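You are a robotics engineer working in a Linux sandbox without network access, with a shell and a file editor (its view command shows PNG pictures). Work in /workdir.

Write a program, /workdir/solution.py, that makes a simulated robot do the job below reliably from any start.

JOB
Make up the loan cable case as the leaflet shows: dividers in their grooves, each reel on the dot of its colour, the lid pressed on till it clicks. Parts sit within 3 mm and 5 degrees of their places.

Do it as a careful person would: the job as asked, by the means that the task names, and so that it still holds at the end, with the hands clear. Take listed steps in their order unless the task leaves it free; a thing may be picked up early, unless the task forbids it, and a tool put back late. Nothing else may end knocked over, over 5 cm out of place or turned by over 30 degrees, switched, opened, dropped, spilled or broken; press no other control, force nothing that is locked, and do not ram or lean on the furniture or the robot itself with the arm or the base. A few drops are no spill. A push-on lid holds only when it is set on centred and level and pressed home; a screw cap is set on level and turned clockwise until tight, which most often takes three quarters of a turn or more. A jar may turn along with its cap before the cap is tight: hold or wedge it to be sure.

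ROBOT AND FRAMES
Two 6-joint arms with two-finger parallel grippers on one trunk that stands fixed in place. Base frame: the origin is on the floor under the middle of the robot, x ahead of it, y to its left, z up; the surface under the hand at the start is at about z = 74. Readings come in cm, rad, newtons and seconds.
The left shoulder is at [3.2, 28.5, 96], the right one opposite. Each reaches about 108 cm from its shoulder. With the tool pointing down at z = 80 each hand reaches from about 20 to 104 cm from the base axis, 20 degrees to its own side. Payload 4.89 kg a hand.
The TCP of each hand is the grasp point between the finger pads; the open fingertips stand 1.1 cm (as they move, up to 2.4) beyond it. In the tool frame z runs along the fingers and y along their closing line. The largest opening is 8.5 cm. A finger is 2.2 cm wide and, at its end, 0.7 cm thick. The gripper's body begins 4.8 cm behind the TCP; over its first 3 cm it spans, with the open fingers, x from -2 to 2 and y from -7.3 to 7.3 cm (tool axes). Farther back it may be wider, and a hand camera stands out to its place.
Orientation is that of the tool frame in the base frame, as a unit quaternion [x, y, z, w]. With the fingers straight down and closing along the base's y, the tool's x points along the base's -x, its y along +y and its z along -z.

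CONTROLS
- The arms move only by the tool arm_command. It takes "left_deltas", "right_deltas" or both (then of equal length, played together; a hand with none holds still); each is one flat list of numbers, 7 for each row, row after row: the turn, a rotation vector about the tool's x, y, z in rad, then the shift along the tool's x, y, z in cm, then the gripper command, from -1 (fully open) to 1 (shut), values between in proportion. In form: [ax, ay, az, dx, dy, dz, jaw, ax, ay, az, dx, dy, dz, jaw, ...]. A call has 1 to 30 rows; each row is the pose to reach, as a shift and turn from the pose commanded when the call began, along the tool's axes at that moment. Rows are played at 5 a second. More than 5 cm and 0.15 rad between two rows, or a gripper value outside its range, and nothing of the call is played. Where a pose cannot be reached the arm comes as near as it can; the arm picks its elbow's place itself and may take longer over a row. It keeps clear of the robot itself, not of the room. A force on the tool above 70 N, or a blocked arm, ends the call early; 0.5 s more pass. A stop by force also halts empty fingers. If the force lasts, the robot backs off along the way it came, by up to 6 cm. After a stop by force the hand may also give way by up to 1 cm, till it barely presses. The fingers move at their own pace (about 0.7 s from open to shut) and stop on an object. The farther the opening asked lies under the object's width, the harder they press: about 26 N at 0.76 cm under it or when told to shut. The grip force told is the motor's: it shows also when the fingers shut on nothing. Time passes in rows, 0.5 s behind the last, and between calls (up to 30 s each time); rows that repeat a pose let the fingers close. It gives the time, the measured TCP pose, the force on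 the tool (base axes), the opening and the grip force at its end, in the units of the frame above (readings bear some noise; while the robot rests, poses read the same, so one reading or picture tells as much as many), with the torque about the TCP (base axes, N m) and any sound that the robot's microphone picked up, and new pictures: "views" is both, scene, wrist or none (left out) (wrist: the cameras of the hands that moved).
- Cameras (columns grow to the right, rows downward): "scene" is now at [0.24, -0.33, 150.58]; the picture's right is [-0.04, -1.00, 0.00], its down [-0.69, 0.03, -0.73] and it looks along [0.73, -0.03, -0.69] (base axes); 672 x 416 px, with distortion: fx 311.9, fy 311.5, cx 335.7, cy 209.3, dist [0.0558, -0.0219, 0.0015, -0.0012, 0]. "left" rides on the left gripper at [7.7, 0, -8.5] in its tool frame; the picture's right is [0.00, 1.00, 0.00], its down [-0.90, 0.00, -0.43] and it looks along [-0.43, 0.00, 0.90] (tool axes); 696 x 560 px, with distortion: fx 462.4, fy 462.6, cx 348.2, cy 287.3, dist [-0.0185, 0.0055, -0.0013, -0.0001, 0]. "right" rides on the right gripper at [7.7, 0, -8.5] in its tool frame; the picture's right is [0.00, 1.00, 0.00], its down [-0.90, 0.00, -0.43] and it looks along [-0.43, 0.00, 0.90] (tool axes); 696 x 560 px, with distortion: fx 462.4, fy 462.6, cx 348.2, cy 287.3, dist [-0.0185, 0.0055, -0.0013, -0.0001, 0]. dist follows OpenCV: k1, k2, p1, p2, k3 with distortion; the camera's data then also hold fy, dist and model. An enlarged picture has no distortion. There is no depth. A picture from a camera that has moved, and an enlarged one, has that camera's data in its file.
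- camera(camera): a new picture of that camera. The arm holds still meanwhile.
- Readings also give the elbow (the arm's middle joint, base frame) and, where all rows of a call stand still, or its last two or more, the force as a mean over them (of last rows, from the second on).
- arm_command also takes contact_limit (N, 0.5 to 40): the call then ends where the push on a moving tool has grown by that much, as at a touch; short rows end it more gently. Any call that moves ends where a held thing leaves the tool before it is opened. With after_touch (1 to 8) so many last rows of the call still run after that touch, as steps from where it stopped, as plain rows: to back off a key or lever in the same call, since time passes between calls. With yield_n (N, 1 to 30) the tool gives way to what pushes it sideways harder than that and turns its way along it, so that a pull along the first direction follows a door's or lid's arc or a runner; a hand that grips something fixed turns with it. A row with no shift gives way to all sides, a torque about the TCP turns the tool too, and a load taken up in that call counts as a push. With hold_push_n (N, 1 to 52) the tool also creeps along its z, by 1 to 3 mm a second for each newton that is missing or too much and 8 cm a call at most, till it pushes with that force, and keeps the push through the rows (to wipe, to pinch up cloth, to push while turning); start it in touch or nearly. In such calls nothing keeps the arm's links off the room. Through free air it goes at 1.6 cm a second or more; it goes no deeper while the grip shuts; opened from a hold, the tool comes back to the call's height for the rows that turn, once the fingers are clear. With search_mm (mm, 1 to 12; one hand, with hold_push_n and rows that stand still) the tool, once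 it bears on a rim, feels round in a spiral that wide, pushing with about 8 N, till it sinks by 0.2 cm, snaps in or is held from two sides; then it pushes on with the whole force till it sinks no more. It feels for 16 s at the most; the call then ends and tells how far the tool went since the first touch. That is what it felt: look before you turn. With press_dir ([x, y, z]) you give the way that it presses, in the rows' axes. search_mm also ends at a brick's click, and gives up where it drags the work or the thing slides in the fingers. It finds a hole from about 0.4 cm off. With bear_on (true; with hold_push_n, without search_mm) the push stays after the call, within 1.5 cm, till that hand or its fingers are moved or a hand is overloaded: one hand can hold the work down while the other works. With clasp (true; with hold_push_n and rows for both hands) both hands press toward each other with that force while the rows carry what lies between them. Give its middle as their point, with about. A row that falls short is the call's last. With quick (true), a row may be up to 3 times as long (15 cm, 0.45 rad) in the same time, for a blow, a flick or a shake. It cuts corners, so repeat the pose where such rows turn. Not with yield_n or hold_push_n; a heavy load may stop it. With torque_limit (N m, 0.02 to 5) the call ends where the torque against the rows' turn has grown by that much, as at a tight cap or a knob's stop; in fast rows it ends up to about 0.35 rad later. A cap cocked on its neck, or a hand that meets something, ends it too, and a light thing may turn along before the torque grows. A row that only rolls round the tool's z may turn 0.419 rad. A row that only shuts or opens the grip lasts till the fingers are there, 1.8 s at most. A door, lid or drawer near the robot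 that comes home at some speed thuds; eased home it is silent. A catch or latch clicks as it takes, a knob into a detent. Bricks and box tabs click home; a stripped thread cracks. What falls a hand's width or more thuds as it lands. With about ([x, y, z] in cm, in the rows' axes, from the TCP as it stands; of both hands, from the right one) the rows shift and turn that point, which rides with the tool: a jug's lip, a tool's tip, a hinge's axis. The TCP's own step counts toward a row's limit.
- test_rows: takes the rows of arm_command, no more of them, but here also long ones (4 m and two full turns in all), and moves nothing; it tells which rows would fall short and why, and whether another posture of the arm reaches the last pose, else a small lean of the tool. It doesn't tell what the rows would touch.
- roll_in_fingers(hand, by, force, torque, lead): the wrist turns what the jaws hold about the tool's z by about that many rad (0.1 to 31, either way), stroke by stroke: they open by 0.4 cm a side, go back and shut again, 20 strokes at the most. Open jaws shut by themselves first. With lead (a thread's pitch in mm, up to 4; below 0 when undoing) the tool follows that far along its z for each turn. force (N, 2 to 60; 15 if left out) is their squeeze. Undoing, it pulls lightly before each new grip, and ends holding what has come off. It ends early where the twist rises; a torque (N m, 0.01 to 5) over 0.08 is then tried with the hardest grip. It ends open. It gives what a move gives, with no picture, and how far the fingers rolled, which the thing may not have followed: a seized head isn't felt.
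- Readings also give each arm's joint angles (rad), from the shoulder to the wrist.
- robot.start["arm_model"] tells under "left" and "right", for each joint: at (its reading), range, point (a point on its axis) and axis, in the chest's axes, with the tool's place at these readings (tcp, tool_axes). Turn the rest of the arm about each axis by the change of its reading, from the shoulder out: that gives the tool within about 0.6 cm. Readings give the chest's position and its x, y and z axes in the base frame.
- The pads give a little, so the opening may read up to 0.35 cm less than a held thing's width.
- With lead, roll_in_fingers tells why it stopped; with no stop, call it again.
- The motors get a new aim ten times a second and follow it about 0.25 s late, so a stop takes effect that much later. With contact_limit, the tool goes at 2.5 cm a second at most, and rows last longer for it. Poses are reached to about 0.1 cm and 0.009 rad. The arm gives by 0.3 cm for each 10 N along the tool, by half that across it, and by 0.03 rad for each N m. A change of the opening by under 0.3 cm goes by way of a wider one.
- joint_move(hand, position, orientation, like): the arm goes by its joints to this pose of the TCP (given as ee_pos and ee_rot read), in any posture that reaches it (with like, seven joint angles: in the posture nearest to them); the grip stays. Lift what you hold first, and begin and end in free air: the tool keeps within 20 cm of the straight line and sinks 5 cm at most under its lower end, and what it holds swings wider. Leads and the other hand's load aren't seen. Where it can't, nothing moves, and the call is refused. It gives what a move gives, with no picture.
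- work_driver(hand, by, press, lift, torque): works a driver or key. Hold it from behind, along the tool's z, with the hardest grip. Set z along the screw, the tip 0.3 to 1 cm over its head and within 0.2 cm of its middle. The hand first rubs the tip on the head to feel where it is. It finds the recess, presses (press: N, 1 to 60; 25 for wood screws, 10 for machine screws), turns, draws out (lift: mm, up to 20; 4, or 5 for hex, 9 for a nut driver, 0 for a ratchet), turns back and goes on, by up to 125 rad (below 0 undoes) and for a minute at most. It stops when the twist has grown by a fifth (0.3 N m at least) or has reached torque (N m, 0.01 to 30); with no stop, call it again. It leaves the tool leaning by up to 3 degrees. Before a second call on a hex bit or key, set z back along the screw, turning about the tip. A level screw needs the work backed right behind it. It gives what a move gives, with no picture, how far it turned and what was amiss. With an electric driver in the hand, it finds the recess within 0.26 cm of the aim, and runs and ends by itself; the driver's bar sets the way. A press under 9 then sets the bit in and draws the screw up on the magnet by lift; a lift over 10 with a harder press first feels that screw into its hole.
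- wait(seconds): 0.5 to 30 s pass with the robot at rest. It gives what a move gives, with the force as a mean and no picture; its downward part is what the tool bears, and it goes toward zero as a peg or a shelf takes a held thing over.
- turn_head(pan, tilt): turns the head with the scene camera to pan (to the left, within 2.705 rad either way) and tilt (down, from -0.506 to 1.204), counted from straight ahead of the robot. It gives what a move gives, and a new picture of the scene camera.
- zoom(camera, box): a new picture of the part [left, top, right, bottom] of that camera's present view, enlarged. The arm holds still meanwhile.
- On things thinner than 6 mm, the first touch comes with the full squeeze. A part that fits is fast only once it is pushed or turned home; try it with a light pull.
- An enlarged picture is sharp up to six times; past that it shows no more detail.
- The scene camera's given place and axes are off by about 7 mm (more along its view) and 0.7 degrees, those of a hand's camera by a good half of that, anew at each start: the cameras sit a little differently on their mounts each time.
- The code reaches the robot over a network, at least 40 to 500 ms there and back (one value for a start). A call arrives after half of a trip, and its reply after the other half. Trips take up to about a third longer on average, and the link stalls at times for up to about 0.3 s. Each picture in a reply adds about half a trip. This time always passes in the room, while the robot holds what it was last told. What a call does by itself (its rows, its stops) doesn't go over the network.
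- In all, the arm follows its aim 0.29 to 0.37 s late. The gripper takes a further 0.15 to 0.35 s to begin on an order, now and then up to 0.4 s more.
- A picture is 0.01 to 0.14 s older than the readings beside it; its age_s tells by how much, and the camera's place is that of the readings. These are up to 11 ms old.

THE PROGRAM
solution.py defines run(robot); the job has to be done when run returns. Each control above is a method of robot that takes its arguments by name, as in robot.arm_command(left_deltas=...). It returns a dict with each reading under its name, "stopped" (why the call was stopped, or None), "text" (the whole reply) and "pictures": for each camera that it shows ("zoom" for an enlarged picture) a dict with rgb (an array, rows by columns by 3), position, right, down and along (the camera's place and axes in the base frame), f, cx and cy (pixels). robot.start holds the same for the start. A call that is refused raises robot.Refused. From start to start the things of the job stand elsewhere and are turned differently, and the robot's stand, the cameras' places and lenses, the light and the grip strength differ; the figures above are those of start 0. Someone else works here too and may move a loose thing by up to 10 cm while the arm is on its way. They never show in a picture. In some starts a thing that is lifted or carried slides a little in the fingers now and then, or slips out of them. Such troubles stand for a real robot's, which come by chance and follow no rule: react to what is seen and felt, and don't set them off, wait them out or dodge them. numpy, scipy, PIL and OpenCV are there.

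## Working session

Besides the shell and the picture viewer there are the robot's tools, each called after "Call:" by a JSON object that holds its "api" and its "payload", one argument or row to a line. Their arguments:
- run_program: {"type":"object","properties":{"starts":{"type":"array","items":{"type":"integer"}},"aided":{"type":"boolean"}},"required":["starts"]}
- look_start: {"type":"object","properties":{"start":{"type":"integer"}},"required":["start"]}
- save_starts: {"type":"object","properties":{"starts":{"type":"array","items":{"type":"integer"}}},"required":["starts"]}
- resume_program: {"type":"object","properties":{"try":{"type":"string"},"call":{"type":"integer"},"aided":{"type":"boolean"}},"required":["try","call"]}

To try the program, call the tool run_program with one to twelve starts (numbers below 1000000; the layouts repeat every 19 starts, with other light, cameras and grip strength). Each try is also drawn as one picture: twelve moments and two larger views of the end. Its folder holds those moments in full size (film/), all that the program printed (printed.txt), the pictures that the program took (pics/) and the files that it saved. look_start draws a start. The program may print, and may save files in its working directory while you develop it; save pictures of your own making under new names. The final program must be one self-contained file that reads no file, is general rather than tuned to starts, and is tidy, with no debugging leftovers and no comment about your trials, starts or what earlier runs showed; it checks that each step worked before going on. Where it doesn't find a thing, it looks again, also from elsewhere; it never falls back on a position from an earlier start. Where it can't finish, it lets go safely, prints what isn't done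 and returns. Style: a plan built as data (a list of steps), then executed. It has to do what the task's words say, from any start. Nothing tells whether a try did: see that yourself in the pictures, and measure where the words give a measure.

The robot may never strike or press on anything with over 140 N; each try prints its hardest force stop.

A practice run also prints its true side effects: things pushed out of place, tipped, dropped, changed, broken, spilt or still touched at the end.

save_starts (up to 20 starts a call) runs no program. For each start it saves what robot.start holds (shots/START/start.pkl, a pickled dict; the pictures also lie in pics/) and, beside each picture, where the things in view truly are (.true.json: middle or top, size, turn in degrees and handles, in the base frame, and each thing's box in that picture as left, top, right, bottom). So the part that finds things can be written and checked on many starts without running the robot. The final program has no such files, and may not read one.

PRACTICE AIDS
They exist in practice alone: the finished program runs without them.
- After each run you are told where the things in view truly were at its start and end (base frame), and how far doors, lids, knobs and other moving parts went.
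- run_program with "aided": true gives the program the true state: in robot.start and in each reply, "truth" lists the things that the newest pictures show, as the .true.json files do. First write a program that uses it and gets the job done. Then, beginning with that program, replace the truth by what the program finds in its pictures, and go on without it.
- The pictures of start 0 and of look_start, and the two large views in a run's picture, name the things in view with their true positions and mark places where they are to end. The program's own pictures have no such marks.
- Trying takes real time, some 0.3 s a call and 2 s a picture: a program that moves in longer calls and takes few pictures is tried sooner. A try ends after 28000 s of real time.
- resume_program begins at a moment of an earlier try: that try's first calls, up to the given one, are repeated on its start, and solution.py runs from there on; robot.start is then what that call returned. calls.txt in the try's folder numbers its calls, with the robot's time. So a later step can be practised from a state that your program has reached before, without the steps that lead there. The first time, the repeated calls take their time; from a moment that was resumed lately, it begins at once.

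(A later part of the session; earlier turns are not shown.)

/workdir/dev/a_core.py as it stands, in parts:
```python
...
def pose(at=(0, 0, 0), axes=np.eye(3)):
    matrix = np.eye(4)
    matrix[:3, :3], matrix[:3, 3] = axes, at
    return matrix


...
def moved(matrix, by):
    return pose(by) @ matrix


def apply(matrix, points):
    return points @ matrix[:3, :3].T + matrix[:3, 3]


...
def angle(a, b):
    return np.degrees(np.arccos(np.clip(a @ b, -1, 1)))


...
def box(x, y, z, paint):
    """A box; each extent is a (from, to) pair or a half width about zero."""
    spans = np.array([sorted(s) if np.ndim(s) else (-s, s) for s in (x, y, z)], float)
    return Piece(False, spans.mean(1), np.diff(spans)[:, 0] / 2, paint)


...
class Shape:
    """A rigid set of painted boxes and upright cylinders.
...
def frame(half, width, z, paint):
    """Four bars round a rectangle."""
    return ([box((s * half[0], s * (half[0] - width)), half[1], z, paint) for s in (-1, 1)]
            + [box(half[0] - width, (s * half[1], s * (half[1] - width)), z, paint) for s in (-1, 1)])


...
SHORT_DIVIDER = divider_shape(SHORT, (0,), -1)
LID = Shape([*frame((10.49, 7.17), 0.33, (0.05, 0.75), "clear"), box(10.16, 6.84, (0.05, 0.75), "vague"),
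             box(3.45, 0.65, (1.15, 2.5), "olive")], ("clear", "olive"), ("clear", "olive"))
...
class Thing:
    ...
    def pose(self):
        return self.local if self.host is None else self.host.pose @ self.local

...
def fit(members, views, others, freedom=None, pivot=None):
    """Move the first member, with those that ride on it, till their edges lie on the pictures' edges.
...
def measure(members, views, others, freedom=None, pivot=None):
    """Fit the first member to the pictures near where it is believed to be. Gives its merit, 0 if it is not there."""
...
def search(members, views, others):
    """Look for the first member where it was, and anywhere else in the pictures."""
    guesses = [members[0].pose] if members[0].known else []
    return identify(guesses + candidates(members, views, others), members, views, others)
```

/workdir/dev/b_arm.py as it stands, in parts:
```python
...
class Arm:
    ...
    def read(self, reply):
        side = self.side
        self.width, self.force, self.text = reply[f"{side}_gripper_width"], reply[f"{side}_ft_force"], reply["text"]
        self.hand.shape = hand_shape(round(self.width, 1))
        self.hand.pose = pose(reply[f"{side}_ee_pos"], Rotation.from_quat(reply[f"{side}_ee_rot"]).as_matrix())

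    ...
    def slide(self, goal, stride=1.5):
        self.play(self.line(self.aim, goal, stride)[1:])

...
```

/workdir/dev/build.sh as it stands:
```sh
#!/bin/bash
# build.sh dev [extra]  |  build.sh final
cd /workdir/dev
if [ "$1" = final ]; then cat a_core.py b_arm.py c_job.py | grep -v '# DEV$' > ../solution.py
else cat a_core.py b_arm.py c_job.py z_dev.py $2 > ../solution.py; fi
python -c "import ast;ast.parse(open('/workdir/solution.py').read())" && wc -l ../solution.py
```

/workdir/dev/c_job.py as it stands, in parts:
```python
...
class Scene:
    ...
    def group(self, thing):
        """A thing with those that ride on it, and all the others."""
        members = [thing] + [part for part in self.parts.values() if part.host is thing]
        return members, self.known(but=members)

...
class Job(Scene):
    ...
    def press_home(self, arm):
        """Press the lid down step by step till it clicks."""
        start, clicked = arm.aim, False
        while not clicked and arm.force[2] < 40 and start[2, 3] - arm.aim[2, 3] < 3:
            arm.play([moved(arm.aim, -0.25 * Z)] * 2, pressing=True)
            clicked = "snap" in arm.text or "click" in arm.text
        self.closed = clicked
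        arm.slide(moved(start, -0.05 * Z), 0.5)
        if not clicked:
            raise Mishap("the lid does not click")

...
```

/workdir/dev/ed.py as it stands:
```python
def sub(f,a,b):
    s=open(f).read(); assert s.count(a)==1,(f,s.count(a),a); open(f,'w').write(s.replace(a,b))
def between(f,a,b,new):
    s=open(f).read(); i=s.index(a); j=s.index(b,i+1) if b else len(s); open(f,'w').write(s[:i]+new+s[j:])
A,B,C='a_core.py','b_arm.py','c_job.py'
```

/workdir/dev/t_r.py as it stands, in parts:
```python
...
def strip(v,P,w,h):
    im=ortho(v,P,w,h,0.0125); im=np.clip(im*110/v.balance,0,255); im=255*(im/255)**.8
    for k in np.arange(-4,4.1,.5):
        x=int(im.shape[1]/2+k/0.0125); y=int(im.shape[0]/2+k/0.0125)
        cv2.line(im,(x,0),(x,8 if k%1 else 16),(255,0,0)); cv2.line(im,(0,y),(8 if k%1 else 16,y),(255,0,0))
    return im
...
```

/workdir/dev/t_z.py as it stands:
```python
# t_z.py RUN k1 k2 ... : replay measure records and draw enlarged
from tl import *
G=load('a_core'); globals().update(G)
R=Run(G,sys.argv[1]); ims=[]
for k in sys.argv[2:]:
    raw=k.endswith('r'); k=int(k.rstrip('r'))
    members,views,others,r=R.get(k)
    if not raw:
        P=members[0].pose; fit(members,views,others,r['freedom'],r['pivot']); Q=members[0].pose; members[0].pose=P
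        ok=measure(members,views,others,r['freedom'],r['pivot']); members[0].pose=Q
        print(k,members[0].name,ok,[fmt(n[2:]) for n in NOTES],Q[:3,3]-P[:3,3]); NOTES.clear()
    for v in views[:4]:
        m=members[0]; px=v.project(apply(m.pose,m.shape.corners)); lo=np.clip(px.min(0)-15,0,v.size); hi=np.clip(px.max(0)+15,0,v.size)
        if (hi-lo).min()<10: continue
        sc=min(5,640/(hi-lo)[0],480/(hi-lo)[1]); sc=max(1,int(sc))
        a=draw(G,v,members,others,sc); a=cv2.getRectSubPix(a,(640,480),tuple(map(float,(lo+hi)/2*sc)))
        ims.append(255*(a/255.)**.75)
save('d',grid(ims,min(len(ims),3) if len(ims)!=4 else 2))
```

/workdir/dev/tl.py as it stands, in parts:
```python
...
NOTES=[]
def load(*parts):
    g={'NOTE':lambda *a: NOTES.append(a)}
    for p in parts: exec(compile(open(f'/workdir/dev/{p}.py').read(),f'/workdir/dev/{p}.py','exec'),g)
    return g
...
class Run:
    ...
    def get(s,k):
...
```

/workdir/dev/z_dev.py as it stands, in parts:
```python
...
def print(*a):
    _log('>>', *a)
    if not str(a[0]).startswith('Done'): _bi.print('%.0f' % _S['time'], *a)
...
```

View /workdir/pics/d.png

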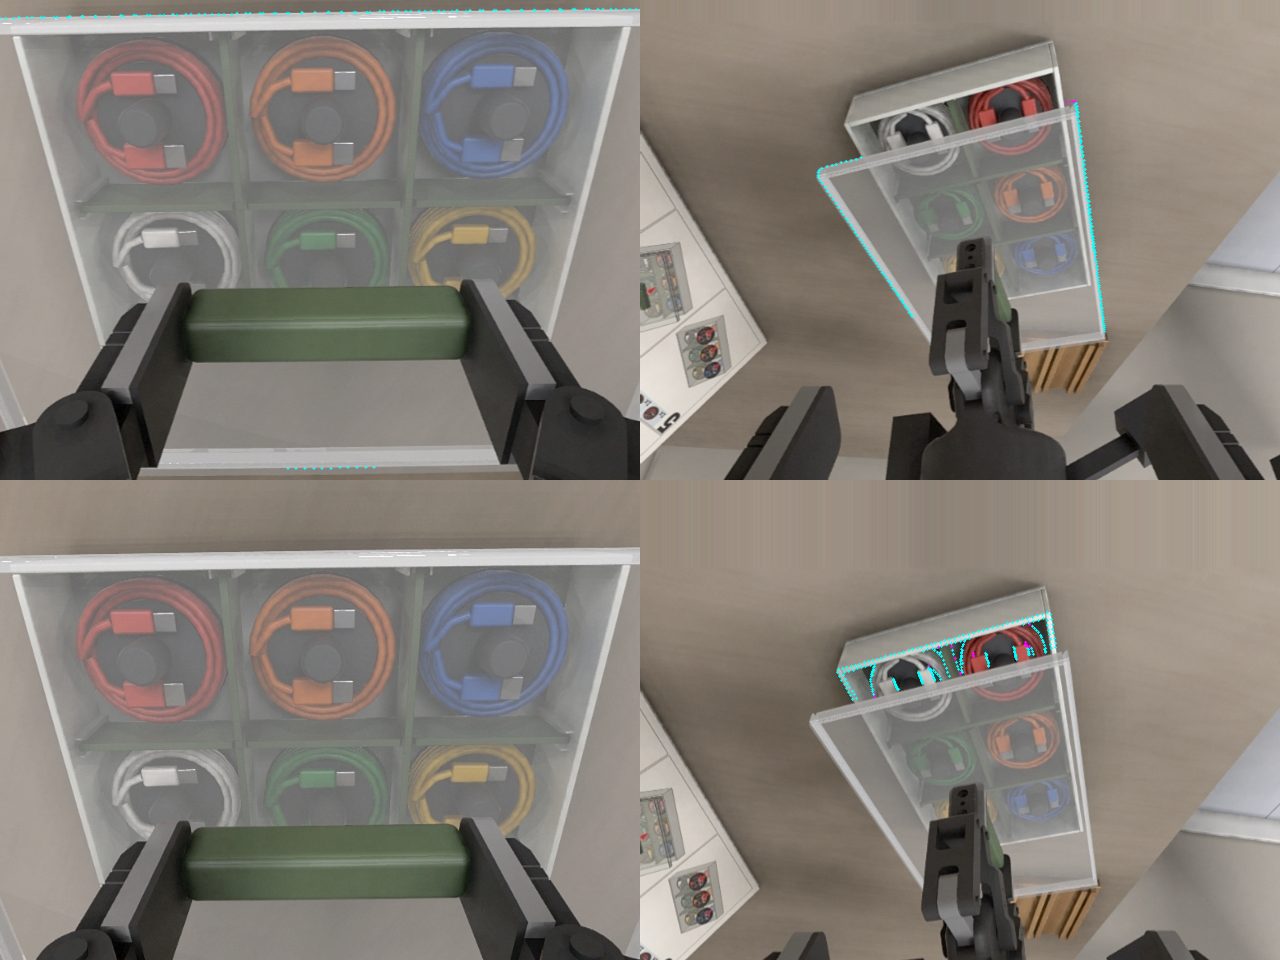

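```bash
cd /workdir/dev; cat > /tmp/e.py <<'EOF'
from ed import *
sub(A,'box(10.16, 6.84, (0.05, 0.75), "vague")','box(10.16, 6.84, (0.05, 0.75), "glass")')
sub(C,'''        arm.slide(moved(start, -0.05 * Z), 0.5)
''','''        arm.slide(moved(arm.aim, (arm.hand.pose[2, 3] - arm.aim[2, 3]) * Z), 0.5)
''')
EOF
PYTHONPATH=. python /tmp/e.py; cat > t_l2.py <<'EOF'
from tl import *
G=load('a_core'); globals().update(G)
def tr(th,r): return [t for t in r['truth'] if t['name']=={'lid':'clear case lid','case':'loan cable case'}[th.name]][0]
def lid(h,hz): return Shape([*frame((10.49, 7.17), 0.33, (0.05, 0.75), "clear"), box(10.16,6.84,(0.05,0.75),'glass'), box(3.45, h, hz, "olive")],("clear", "olive"), ("clear", "olive"))
variants={'a':lid(.65,(1.15,2.5)),'b':lid(.65,(1.05,2.5)),'c':lid(.65,(1.05,2.45)),'d':lid(.62,(1.1,2.5))}
for run,ks in (('012_start5',(0,4,5)),('011_start5',(261,266,271,276,281,286,307,315,317))):
  R=Run(G,run)
  for k in ks:
        r=R.recs[k]
        if r['members'][0]['name']!='lid' or r['kind']!='measure': continue
        s=''
        for n,S in variants.items():
            G['LID']=S
            members,views,others,r=R.get(k); t=tr(members[0],r)
            if k in range(261,305): members[0].pose=moved(members[0].pose,t['centre']-members[0].middle)
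            fit(members,views,others,r['freedom'],r['pivot']); e=apply(members[0].pose,np.array([0,0,1.3]))-t['centre']
            measure(members,views,others,r['freedom'],r['pivot']); s+=' | %s %.2f %s %.1f'%(n,NOTES[-1][2],e,angle(members[0].pose[:3,2],Z))
        print(k,t['tilt'],s)
EOF
python t_l2.py
```

```text
0 0  | a 0.99 [-0.01  0.01  0.01] 0.1 | b 0.99 [-0.01  0.01  0.02] 0.1 | c 0.99 [-0.01  0.01  0.02] 0.0 | d 0.99 [-0.01  0.01  0.02] 0.0
4 0  | a 1.00 [0.   0.03 0.02] 0.1 | b 0.99 [0.   0.03 0.02] 0.1 | c 0.99 [0.01 0.03 0.03] 0.0 | d 1.00 [0.   0.03 0.02] 0.1
5 0  | a 1.00 [-0.02 -0.05  0.02] 0.1 | b 0.99 [-0.03 -0.05  0.01] 0.1 | c 1.00 [-0.   -0.04  0.05] 0.7 | d 1.00 [-0.02 -0.05  0.04] 0.3
261 1  | a 0.99 [0.05 0.03 0.03] 1.2 | b 0.97 [ 0.11  0.07 -0.02] 1.8 | c 1.00 [0.09 0.05 0.05] 1.8 | d 1.00 [0.05 0.02 0.05] 1.3
266 2  | a 1.00 [0.02 0.01 0.01] 1.9 | b 0.99 [0.02 0.01 0.02] 1.9 | c 1.00 [0.02 0.01 0.07] 2.3 | d 1.00 [0.02 0.01 0.03] 2.0
271 2  | a 1.00 [-0.01  0.01  0.06] 1.8 | b 0.99 [-0.    0.01  0.06] 1.9 | c 1.00 [-0.    0.    0.11] 2.2 | d 1.00 [-0.    0.    0.08] 2.0
276 0  | a 0.96 [-0.03  0.   -0.01] 0.1 | b 0.96 [-0.03  0.   -0.01] 0.1 | c 0.96 [-0.02  0.    0.  ] 0.2 | d 0.96 [-0.03  0.   -0.  ] 0.1
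281 1  | a 0.99 [-0.   -0.02  0.07] 0.7 | b 0.97 [ 0.12  0.05 -0.05] 1.8 | c 0.99 [0.11 0.03 0.  ] 1.8 | d 0.99 [ 0.01 -0.02  0.08] 0.9
286 2  | a 0.99 [-0.02 -0.01  0.07] 1.8 | b 0.97 [-0.02 -0.01  0.07] 1.8 | c 0.99 [-0.02 -0.01  0.11] 2.1 | d 0.99 [-0.02 -0.01  0.09] 1.9
307 2  | a 0.99 [-0.    0.04  0.07] 1.8 | b 0.98 [-0.    0.04  0.08] 1.8 | c 0.99 [-0.    0.04  0.12] 2.0 | d 0.99 [-0.    0.04  0.09] 1.8
315 0  | a 0.99 [ 0.01 -0.    0.01] 0.1 | b 0.99 [ 0.01 -0.    0.02] 0.2 | c 0.99 [ 0.01 -0.    0.03] 0.2 | d 0.99 [ 0.01 -0.    0.02] 0.2
317 0  | a 0.99 [-0.01  0.01  0.02] 0.1 | b 0.99 [-0.    0.01  0.02] 0.1 | c 0.99 [0.   0.01 0.02] 0.2 | d 0.99 [-0.    0.01  0.02] 0.2
```

```bash
cd /workdir/dev; ./build.sh dev; cat > sumry.py <<'EOF'
# sumry.py RUNGLOB : compact digest of runs
import sys,glob,re,numpy as np
for d in sorted(glob.glob('/workdir/runs/'+sys.argv[1])):
    L=open(d+'/out.txt').read().split('\n'); print('==',d.split('/')[-1])
    st=[l for l in L if 'STAGE' in l]
    worst=[(float(re.search(r'sup ([\d.]+)',l).group(1)),l) for l in L if 'measure#' in l]
    F=[(np.linalg.norm(eval(re.search(r' F (\[[^]]*\])',l).group(1))),l[:28]) for l in L if 'play#' in l]
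    print(' maxF',[('%.0f'%f,l.split()[1]) for f,l in sorted(F)[::-1] if f>7][:8])
    E=[]
    for l in L:
        if 'LOCATE' in l and 'err' in l:
            e=np.array(re.search(r'err \[([^]]*)\]',l).group(1).split(),float); y=float(re.search(r'yaw (-?[\d.]+)',l).group(1))
            if float(l.split()[0])>100 and (np.linalg.norm(e)>.2 or abs(y)>2): print('  ',l.strip()[:120])
        if 'LOCATE' in l and 'False' in l or 'REFUSED' in l or 'Traceback' in l: print('  ',l.strip()[:150])
    n=[l for l in L if 'settle' in l]; print(' settles',len(n),'stages',len(st))
EOF
```

```text
1605 ../solution.py
```

Call:
{"api": "run_program", "payload": {
  "starts": [0,4,9,12],
  "aided": true
}}

```text
start 0: the program ran to its end; ended at 696 s after 396 calls; force stops 0; side effects: none; picture: runs/013_start0/film.png
truly, at the start (base frame, cm): loan cable case middle [84.4, -0.9, 75.8], turned -102.0 degrees; yellow cable reel middle [71.0, -36.0, 75.4], turned -165.0 degrees; green cable reel middle [81.5, -21.0, 75.4], turned -50.0 degrees; white cable reel middle [70.7, -20.1, 75.4], turned 60.0 degrees; blue cable reel middle [91.9, -32.5, 75.4], turned 148.0 degrees; orange cable reel middle [95.9, -20.4, 75.4], turned -127.0 degrees; red cable reel middle [80.1, -35.8, 75.4], turned -27.0 degrees; long divider middle [78.0, 23.9, 76.5], turned -65.0 degrees; short divider middle [69.8, 20.2, 76.5], turned -65.0 degrees; short divider middle [73.9, 22.0, 76.5], turned -65.0 degrees; clear case lid middle [93.0, 23.7, 75.3], turned -101.0 degrees; divider stand middle [73.9, 22.0, 75.0], turned -65.0 degrees
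truly, at the end (base frame, cm): loan cable case middle [84.3, -0.8, 75.8], turned -103.0 degrees; yellow cable reel middle [89.0, 5.1, 75.8], turned -104.0 degrees; green cable reel middle [87.5, -1.4, 75.8], turned -102.0 degrees; white cable reel middle [86.1, -7.9, 75.8], turned -101.0 degrees; blue cable reel middle [82.4, 6.4, 75.8], turned -103.0 degrees; orange cable reel middle [81.1, -0.1, 75.8], turned -103.0 degrees; red cable reel middle [79.6, -6.4, 75.8], turned -103.0 degrees; long divider middle [84.3, -0.8, 75.7], turned -103.0 degrees; short divider middle [85.0, 2.5, 75.7], turned -13.0 degrees; short divider middle [83.5, -4.0, 75.7], turned -13.0 degrees; clear case lid middle [84.3, -0.8, 78.2], turned -103.0 degrees; divider stand middle [73.9, 22.0, 75.0], turned -65.0 degrees
453 Trying again: the red reel slipped out.
END t=696 calls=396 pics=105 cpu=47

start 4: the program ran to its end; ended at 783 s after 434 calls; force stops 0; side effects: none; picture: runs/013_start4/film.png
truly, at the start (base frame, cm): loan cable case middle [80.7, 2.5, 75.8], turned -81.0 degrees; yellow cable reel middle [71.2, -34.7, 75.4], turned -161.0 degrees; green cable reel middle [81.4, -19.1, 75.4], turned -49.0 degrees; white cable reel middle [69.1, -21.9, 75.4], turned 67.0 degrees; blue cable reel middle [91.5, -31.0, 75.4], turned 133.0 degrees; orange cable reel middle [92.4, -16.4, 75.4], turned -154.0 degrees; red cable reel middle [80.8, -34.9, 75.4], turned -39.0 degrees; long divider middle [77.5, 29.3, 76.5], turned -102.0 degrees; short divider middle [68.7, 31.1, 76.5], turned -102.0 degrees; short divider middle [73.1, 30.2, 76.5], turned -102.0 degrees; clear case lid middle [98.5, 27.5, 75.3], turned -80.0 degrees; divider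 stand middle [73.1, 30.2, 75.0], turned -102.0 degrees
truly, at the end (base frame, cm): loan cable case middle [80.6, 2.7, 75.8], turned -81.0 degrees; yellow cable reel middle [82.8, 9.8, 75.8], turned -81.0 degrees; green cable reel middle [83.9, 3.2, 75.8], turned -81.0 degrees; white cable reel middle [85.0, -3.3, 75.8], turned -81.0 degrees; blue cable reel middle [76.2, 8.7, 75.8], turned -82.0 degrees; orange cable reel middle [77.2, 2.2, 75.8], turned -81.0 degrees; red cable reel middle [78.5, -4.5, 75.8], turned -85.0 degrees; long divider middle [80.6, 2.7, 75.7], turned 99.0 degrees; short divider middle [80.1, 6.0, 75.7], turned -171.0 degrees; short divider middle [81.1, -0.6, 75.7], turned -171.0 degrees; clear case lid middle [80.6, 2.7, 78.2], turned -81.0 degrees; divider stand middle [73.2, 30.2, 75.0], turned -102.0 degrees
368 Trying again: the right arm stopped short: stopped in row 8 (right hand): the held thing left the tool; the commanded pose is now the measured one.
END t=783 calls=434 pics=114 cpu=51

start 9: the program ran to its end; ended at 717 s after 383 calls; force stops 0; side effects: none; picture: runs/013_start9/film.png
truly, at the start (base frame, cm): loan cable case middle [77.0, -0.5, 75.8], turned -89.0 degrees; yellow cable reel middle [68.4, -33.1, 75.4], turned -158.0 degrees; green cable reel middle [81.3, -21.2, 75.4], turned -26.0 degrees; white cable reel middle [69.4, -18.5, 75.4], turned 71.0 degrees; blue cable reel middle [98.1, -31.9, 75.4], turned 129.0 degrees; orange cable reel middle [92.9, -16.8, 75.4], turned -136.0 degrees; red cable reel middle [82.7, -32.3, 75.4], turned -63.0 degrees; long divider middle [78.5, 23.4, 76.5], turned -114.0 degrees; short divider middle [70.2, 27.1, 76.5], turned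 -114.0 degrees; short divider middle [74.4, 25.2, 76.5], turned -114.0 degrees; clear case lid middle [93.1, 22.3, 75.3], turned -95.0 degrees; divider stand middle [74.4, 25.2, 75.0], turned -114.0 degrees
truly, at the end (base frame, cm): loan cable case middle [76.8, -0.7, 75.8], turned -88.0 degrees; yellow cable reel middle [80.0, 6.2, 75.8], turned -89.0 degrees; green cable reel middle [80.2, -0.5, 75.8], turned -90.0 degrees; white cable reel middle [80.3, -7.0, 75.8], turned -88.0 degrees; blue cable reel middle [73.4, 6.0, 75.8], turned -88.0 degrees; orange cable reel middle [73.7, -0.8, 75.8], turned -90.0 degrees; red cable reel middle [73.8, -7.3, 75.8], turned -89.0 degrees; long divider middle [76.8, -0.7, 75.7], turned 92.0 degrees; short divider middle [76.7, 2.7, 75.7], turned -178.0 degrees; short divider middle [76.9, -4.0, 75.7], turned -178.0 degrees; clear case lid middle [76.8, -0.7, 78.2], turned -88.0 degrees; divider stand middle [74.5, 25.2, 75.0], turned -114.0 degrees
END t=717 calls=383 pics=102 cpu=44

start 12: the program ran to its end; ended at 1279 s after 646 calls; force stops 0; side effects: none; picture: runs/013_start12/film.png
truly, at the start (base frame, cm): loan cable case middle [83.1, 0.4, 75.8], turned -119.0 degrees; yellow cable reel middle [67.6, -30.8, 75.4], turned -148.0 degrees; green cable reel middle [81.6, -20.7, 75.4], turned -47.0 degrees; white cable reel middle [68.4, -18.1, 75.4], turned 60.0 degrees; blue cable reel middle [94.3, -34.7, 75.4], turned 125.0 degrees; orange cable reel middle [95.5, -21.1, 75.4], turned -130.0 degrees; red cable reel middle [80.4, -32.8, 75.4], turned -52.0 degrees; long divider middle [77.3, 27.0, 76.5], turned -110.0 degrees; short divider middle [68.8, 30.1, 76.5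], turned -110.0 degrees; short divider middle [73.0, 28.5, 76.5], turned -110.0 degrees; clear case lid middle [91.4, 31.3, 75.3], turned -79.0 degrees; divider stand middle [73.0, 28.5, 75.0], turned -110.0 degrees
truly, at the end (base frame, cm): loan cable case middle [85.1, -2.9, 75.8], turned -134.0 degrees; yellow cable reel middle [92.0, -0.2, 75.8], turned -132.0 degrees; green cable reel middle [87.6, -5.0, 75.8], turned -135.0 degrees; white cable reel middle [82.7, -9.8, 75.8], turned -136.0 degrees; blue cable reel middle [87.2, 4.4, 75.8], turned -132.0 degrees; orange cable reel middle [82.7, -0.7, 75.8], turned -134.0 degrees; red cable reel middle [78.1, -5.3, 75.8], turned -134.0 degrees; long divider middle [71.5, 48.0, 75.3], turned -120.0 degrees; short divider middle [73.2, 50.8, 75.3], turned 149.0 degrees; short divider middle [69.9, 45.1, 75.3], turned 150.0 degrees; clear case lid middle [91.4, 31.3, 75.3], turned -79.0 degrees; divider stand middle [73.0, 28.6, 75.0], turned -110.0 degrees
643 Trying again: there is no way to grasp the long divider.
724 Trying again: the case is no longer where it was.
810 Trying again: the long divider cannot be made out in the fingers.
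860 Trying again: the long divider cannot be made out in the fingers.
880 Trying again: the left arm stopped short: stopped in row 3 (left hand): the arm was blocked (forearm on something outside); the commanded pose is now the measured one.
954 Trying again: the case is no longer where it was.
987 Trying again: the long divider cannot be brought to its seat as it is held.
1013 Trying again: the long divider cannot be brought to its seat as it is held.
1107 Trying again: the case is no longer where it was.
1141 Trying again: the long divider cannot be brought to its seat as it is held.
1168 Trying again: the long divider cannot be brought to its seat as it is held.
1254 Trying again: the long divider cannot be made out in the fingers.
1254 Stopping: too many mishaps while trying to check the contents.
1279 Not done: check the contents.
1279 Not done: press the lid on till it clicks.
END t=1279 calls=646 pics=170 cpu=100
```

```bash
cd /workdir/dev; python sumry.py '013_*'; cd ../runs/013_start12; awk '$1>590 && $1<730' out.txt | cut -c1-170 | grep -v 'w 8.[45]' | head -70
```

```text
== 013_start0
 maxF [('21', 'play#391'), ('19', 'play#390'), ('15', 'play#389'), ('11', 'play#388')]
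 settles 22 stages 13
== 013_start12
 maxF []
   643.4   LOCATE long divider True err [ 0.26 -0.08  0.01] yaw 0.1 tilt 11.3/0
   688.4   LOCATE long divider True err [ 0.29 -0.08  0.01] yaw 0.1 tilt 12.1/0
   745.5   LOCATE case False
 settles 31 stages 12
== 013_start4
 maxF [('24', 'play#429'), ('19', 'play#428'), ('14', 'play#427'), ('11', 'play#426')]
   383.1   LOCATE green reel True err [-0.01 -0.01 -0.  ] yaw -6.7 tilt 57.2/61
 settles 27 stages 14
== 013_start9
 maxF [('24', 'play#378'), ('19', 'play#377'), ('16', 'play#376'), ('12', 'play#375')]
 settles 25 stages 13
 593.4   measure#174 blue reel sup 0.85 n 205 share 0.93 bal 19.3 [83.25  7.68 80.09] err [ 0.05 -0.02 -0.01] yaw -1.4 tilt 2.3/0
 593.4   measure#175 blue reel sup 0.85 n 203 share 0.93 bal 19.3 [83.25  7.68 80.09] err [ 0.05 -0.02 -0.01] yaw -1.3 tilt 2.2/0
 593.4   measure#176 blue reel sup 0.85 n 205 share 0.93 bal 19.4 [83.25  7.68 80.09] err [ 0.05 -0.02 -0.01] yaw -1.4 tilt 2.4/0
 593.4   measure#177 case sup 0.86 n 1478 share 0.75 bal 122.5 [82.88  0.34 75.8 ] err [-0.02  0.04 -0.  ] yaw -0.2 tilt 0.0/0
 597.0     play#325 r 9  [83.14  8.06 82.48] yaw 101 [-0. -6.] e [-0.05  0.19  0.06] 0.2 w 1.6 F [0.3, 0.0, -0.4]  
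 597.0   settle [ 0.2  -0.02  0.04] [ 0.11 -0.1   0.09]
 599.6     play#326 r 9  [83.29  7.91 82.66] yaw 101 [-0. -6.] e [0.05 0.21 0.29] 0.3 w 1.6 F [0.1, 0.8, 0.6]  
 599.6   settle [0.05 0.1  0.24] [ 0.11 -0.1   0.09]
 602.2     play#327 r 9  [83.14  7.85 82.31] yaw 101 [-0. -6.] e [-0.02  0.19  0.16] 0.3 w 1.6 F [-0.4, -0.1, -0.2]  
 602.2   settle [-0.02 -0.06 -0.11] [0.   0.13 0.09]
 605.5     play#328 r 12 {'contact_limit': 5} [83.21  7.83 78.8 ] yaw 101 [-0. -6.] e [0.05 0.17 0.68] 0.1 w 1.6 F [0.1, 0.4, 0.9] stopped in row 12 (right hand): the for
 605.5   STAGE blue reel 0 [0.01 0.03 0.03] [-0.07  0.21 -0.07]
 606.5     play#329 r 1  [83.21  7.9  78.79] yaw 101 [-0. -6.] e [0.05 0.24 0.02] 0.1 w 1.6 F [-0.5, 0.2, 3.2]  
 608.3     play#330 r 3  [83.2   7.89 78.69] yaw 101 [-0. -6.] e [ 0.04  0.23 -0.08] 0.1 w 2.94 F [0.4, 0.7, 0.6]  
 609.7     play#331 r 3  [83.25  7.52 82.66] yaw 101 [-0. -6.] e [ 0.02  0.27 -0.09] 0.1 w 2.94 F [0.1, -0.2, -0.5]  
 610.9   measure#178 case sup 0.86 n 1781 share 0.79 bal 149.9 [82.88  0.35 75.8 ] err [-0.02  0.05 -0.  ] yaw -0.2 tilt 0.0/0
 610.9   measure#179 blue reel sup 0.91 n 269 share 0.95 bal 21.3 [83.26  7.84 75.95] err [0.06 0.04 0.15] yaw 1.1 tilt 1.4/0
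 610.9 >> Done: put the blue reel on its dot.
 626.9   measure#180 case sup 0.90 n 3298 share 0.78 bal 250.5 [82.92  0.34 75.8 ] err [ 0.02  0.04 -0.  ] yaw 0.2 tilt 0.0/0
 626.9   measure#181 long divider sup 0.74 n 144 share 0.85 bal 18.7 [83.05  0.14 75.8 ] err [ 0.15 -0.16  0.1 ] yaw 0.4 tilt 9.6/0
 626.9   measure#182 first short divider sup 0.76 n 129 share 0.67 bal 20.4 [81.14 -2.45 75.87] err [-0.16  0.15  0.17] yaw 0.2 tilt 0.9/0
 626.9   measure#183 second short divider sup 0.64 n 125 share 0.74 bal 20.8 [84.43  3.33 75.85] err [-0.07  0.03  0.15] yaw 0.0 tilt 2.3/0
 626.9   measure#184 white reel sup 0.95 n 308 share 0.98 bal 26.8 [82.47 -7.08 75.94] err [-0.03  0.02  0.14] yaw 0.3 tilt 1.4/0
 626.9   measure#185 green reel sup 0.93 n 320 share 0.93 bal 28.8 [85.94 -1.19 75.95] err [0.04 0.01 0.15] yaw 0.7 tilt 1.5/0
 626.9   measure#186 yellow reel sup 0.96 n 326 share 0.89 bal 27.7 [89.01  4.53 75.91] err [0.01 0.03 0.11] yaw 1.1 tilt 1.3/0
 626.9   measure#187 red reel sup 0.95 n 368 share 0.96 bal 29.8 [76.85 -3.87 75.92] err [0.05 0.03 0.12] yaw -0.7 tilt 2.8/0
 626.9   measure#188 orange reel sup 0.94 n 374 share 0.85 bal 30.1 [80.07  1.83 75.89] err [-0.03  0.03  0.09] yaw -0.3 tilt 2.4/0
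 626.9   measure#189 blue reel sup 0.92 n 379 share 0.96 bal 29.9 [83.26  7.85 75.93] err [0.06 0.05 0.13] yaw 0.6 tilt 1.3/0
 643.4   measure#190 case sup 0.90 n 4565 share 0.82 bal 328.8 [82.91  0.35 75.8 ] err [ 0.01  0.05 -0.  ] yaw 0.2 tilt 0.0/0
 643.4   LOCATE case True err [ 0.01  0.05 -0.  ] yaw 0.2 tilt 0.0/0
 643.4   measure#191 long divider sup 0.81 n 209 share 0.91 bal 44.8 [83.16  0.22 75.71] err [ 0.26 -0.08  0.01] yaw 0.1 tilt 11.3/0
 643.4   LOCATE long divider True err [ 0.26 -0.08  0.01] yaw 0.1 tilt 11.3/0
 643.4 >> Trying again: there is no way to grasp the long divider.
 672.0   measure#192 case sup 0.92 n 3377 share 0.82 bal 238.7 [82.93  0.34 75.8 ] err [ 0.03  0.04 -0.  ] yaw 0.1 tilt 0.0/0
 672.0   measure#193 long divider sup 0.93 n 194 share 0.89 bal 16.1 [83.2   0.22 75.62] err [ 0.3  -0.08 -0.08] yaw 0.2 tilt 11.2/0
 672.0   measure#194 first short divider sup 0.78 n 112 share 0.69 bal 20.9 [81.13 -2.46 75.81] err [-0.17  0.14  0.11] yaw 0.4 tilt 0.8/0
 672.0   measure#195 second short divider sup 0.64 n 121 share 0.71 bal 21.4 [84.33  3.38 75.83] err [-0.17  0.08  0.13] yaw -0.1 tilt 1.7/0
 672.0   measure#196 white reel sup 0.94 n 306 share 0.98 bal 26.6 [82.48 -7.09 75.9 ] err [-0.02  0.01  0.1 ] yaw 0.3 tilt 1.3/0
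 672.0   measure#197 green reel sup 0.91 n 312 share 0.93 bal 28.2 [85.96 -1.19 75.92] err [0.06 0.01 0.12] yaw 0.8 tilt 0.6/0
 672.0   measure#198 yellow reel sup 0.95 n 319 share 0.91 bal 27.4 [89.05  4.54 75.86] err [0.05 0.04 0.06] yaw 1.0 tilt 1.0/0
 672.0   measure#199 red reel sup 0.96 n 373 share 0.97 bal 29.7 [76.86 -3.86 75.88] err [0.06 0.04 0.08] yaw -0.7 tilt 2.7/0
 672.0   measure#200 orange reel sup 0.91 n 363 share 0.83 bal 30.2 [80.1   1.83 75.8 ] err [-0.    0.03  0.  ] yaw -0.4 tilt 2.6/0
 672.0   measure#201 blue reel sup 0.94 n 386 share 0.97 bal 30.2 [83.3   7.87 75.83] err [0.1  0.07 0.03] yaw 0.5 tilt 1.5/0
 688.4   measure#202 case sup 0.90 n 4464 share 0.83 bal 322.1 [82.91  0.32 75.8 ] err [ 0.01  0.02 -0.  ] yaw 0.2 tilt 0.0/0
 688.4   LOCATE case True err [ 0.01  0.02 -0.  ] yaw 0.2 tilt 0.0/0
 688.4   measure#203 long divider sup 0.80 n 207 share 0.91 bal 45.1 [83.19  0.22 75.71] err [ 0.29 -0.08  0.01] yaw 0.1 tilt 12.1/0
 688.4   LOCATE long divider True err [ 0.29 -0.08  0.01] yaw 0.1 tilt 12.1/0
 688.4   pick long divider left (np.float64(58.581108240351945), array([0.22, 0.42, 0.  ])) [-1.53  0.    3.04] (0.3, 1.6, np.float64(6.550000000000002), False)
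 700.0     play#367 l 23  [83.52  3.85 82.75] yaw 59 [12. 24.] e [ 0.01 -0.06  0.06] 0.2 w 1.58 F [0.8, 0.4, 0.6]  
 701.2   measure#204 long divider sup 0.94 n 130 share 0.98 bal 5.4 [83.15  0.24 75.7 ] err [ 0.25 -0.06  0.  ] yaw 0.1 tilt 12.1/0
 702.7     play#370 l 2  [83.42  3.12 80.9 ] yaw 59 [12. 24.] e [0.01 0.09 0.01] 0.3 w 1.58 F [0.3, 0.0, 0.5]  
 705.2     play#371 l 8 {'contact_limit': 3} [83.31  2.08 78.99] yaw 59 [12. 24.] e [-0.03  0.18  0.33] 0.3 w 1.58 F [0.0, -0.7, 0.8] stopped in row 8 (left hand): the fo
 706.2     play#372 l 1  [83.3   2.12 79.07] yaw 59 [12. 24.] e [-0.06 -0.02 -0.06] 0.3 w 1.58 F [-0.1, -0.7, 0.5]  
 708.2     play#373 l 3  [83.3   2.11 79.08] yaw 59 [13. 24.] e [-0.06 -0.03 -0.05] 0.3 w 0.38 F [1.3, -0.4, -0.3]  
 709.8     play#374 l 4  [83.33  2.08 83.7 ] yaw 59 [13. 24.] e [-0.03 -0.06 -0.03] 0.1 w 0.32 F [-0.9, 1.1, -0.4]  
 715.0     play#375 l 21  [70.36  7.14 83.69] yaw -30 [ 6. 24.] e [-0.05 -0.01 -0.01] 0.3 w 0.32 F [0.2, -0.5, -0.1]  
 719.9     play#376 l 21  [81.88 -1.13 83.74] yaw -119 [-0. 24.] e [-0.21  0.03  0.07] 0.2 w 0.32 F [-1.0, 0.6, 1.4]  
 724.0   measure#205 long divider sup 0.15 n 27 share 0.61 bal 33.3 [82.5   0.1  80.72] err [-0.   -0.2   0.62] yaw -2.3 tilt 4.4/8
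 724.0   measure#206 long divider sup 0.15 n 25 share 0.56 bal 31.7 [82.57  0.21 80.99] err [ 0.07 -0.09  0.89] yaw -2.2 tilt 8.5/8
 724.0   measure#207 long divider sup 0.67 n 154 share 0.95 bal 36.9 [82.52  0.28 80.1 ] err [ 0.02 -0.02  0.  ] yaw -0.6 tilt 7.4/8
 724.0   measure#208 case sup 0.06 n 137 share 0.13 bal 136.5 [82.97  0.76 75.8 ] err [-2.13  3.56 -0.  ] yaw 15.6 tilt 0.0/0
 724.0 >> Trying again: the case is no longer where it was.
 727.2     play#382 l 1  [81.88 -1.13 83.73] yaw -119 [-0. 24.] e [ 0.    0.   -0.01] 0.1 w 0.32 F [-1.0, -0.6, 0.9]  
```

```bash
cd /workdir/dev; python t_z.py 013_start12 181r 183r 191
```

```text
191 long divider 27.055828865683218 ['0.81 209.75 0.91 44.82'] [ 0.12  0.07 -0.09]
```

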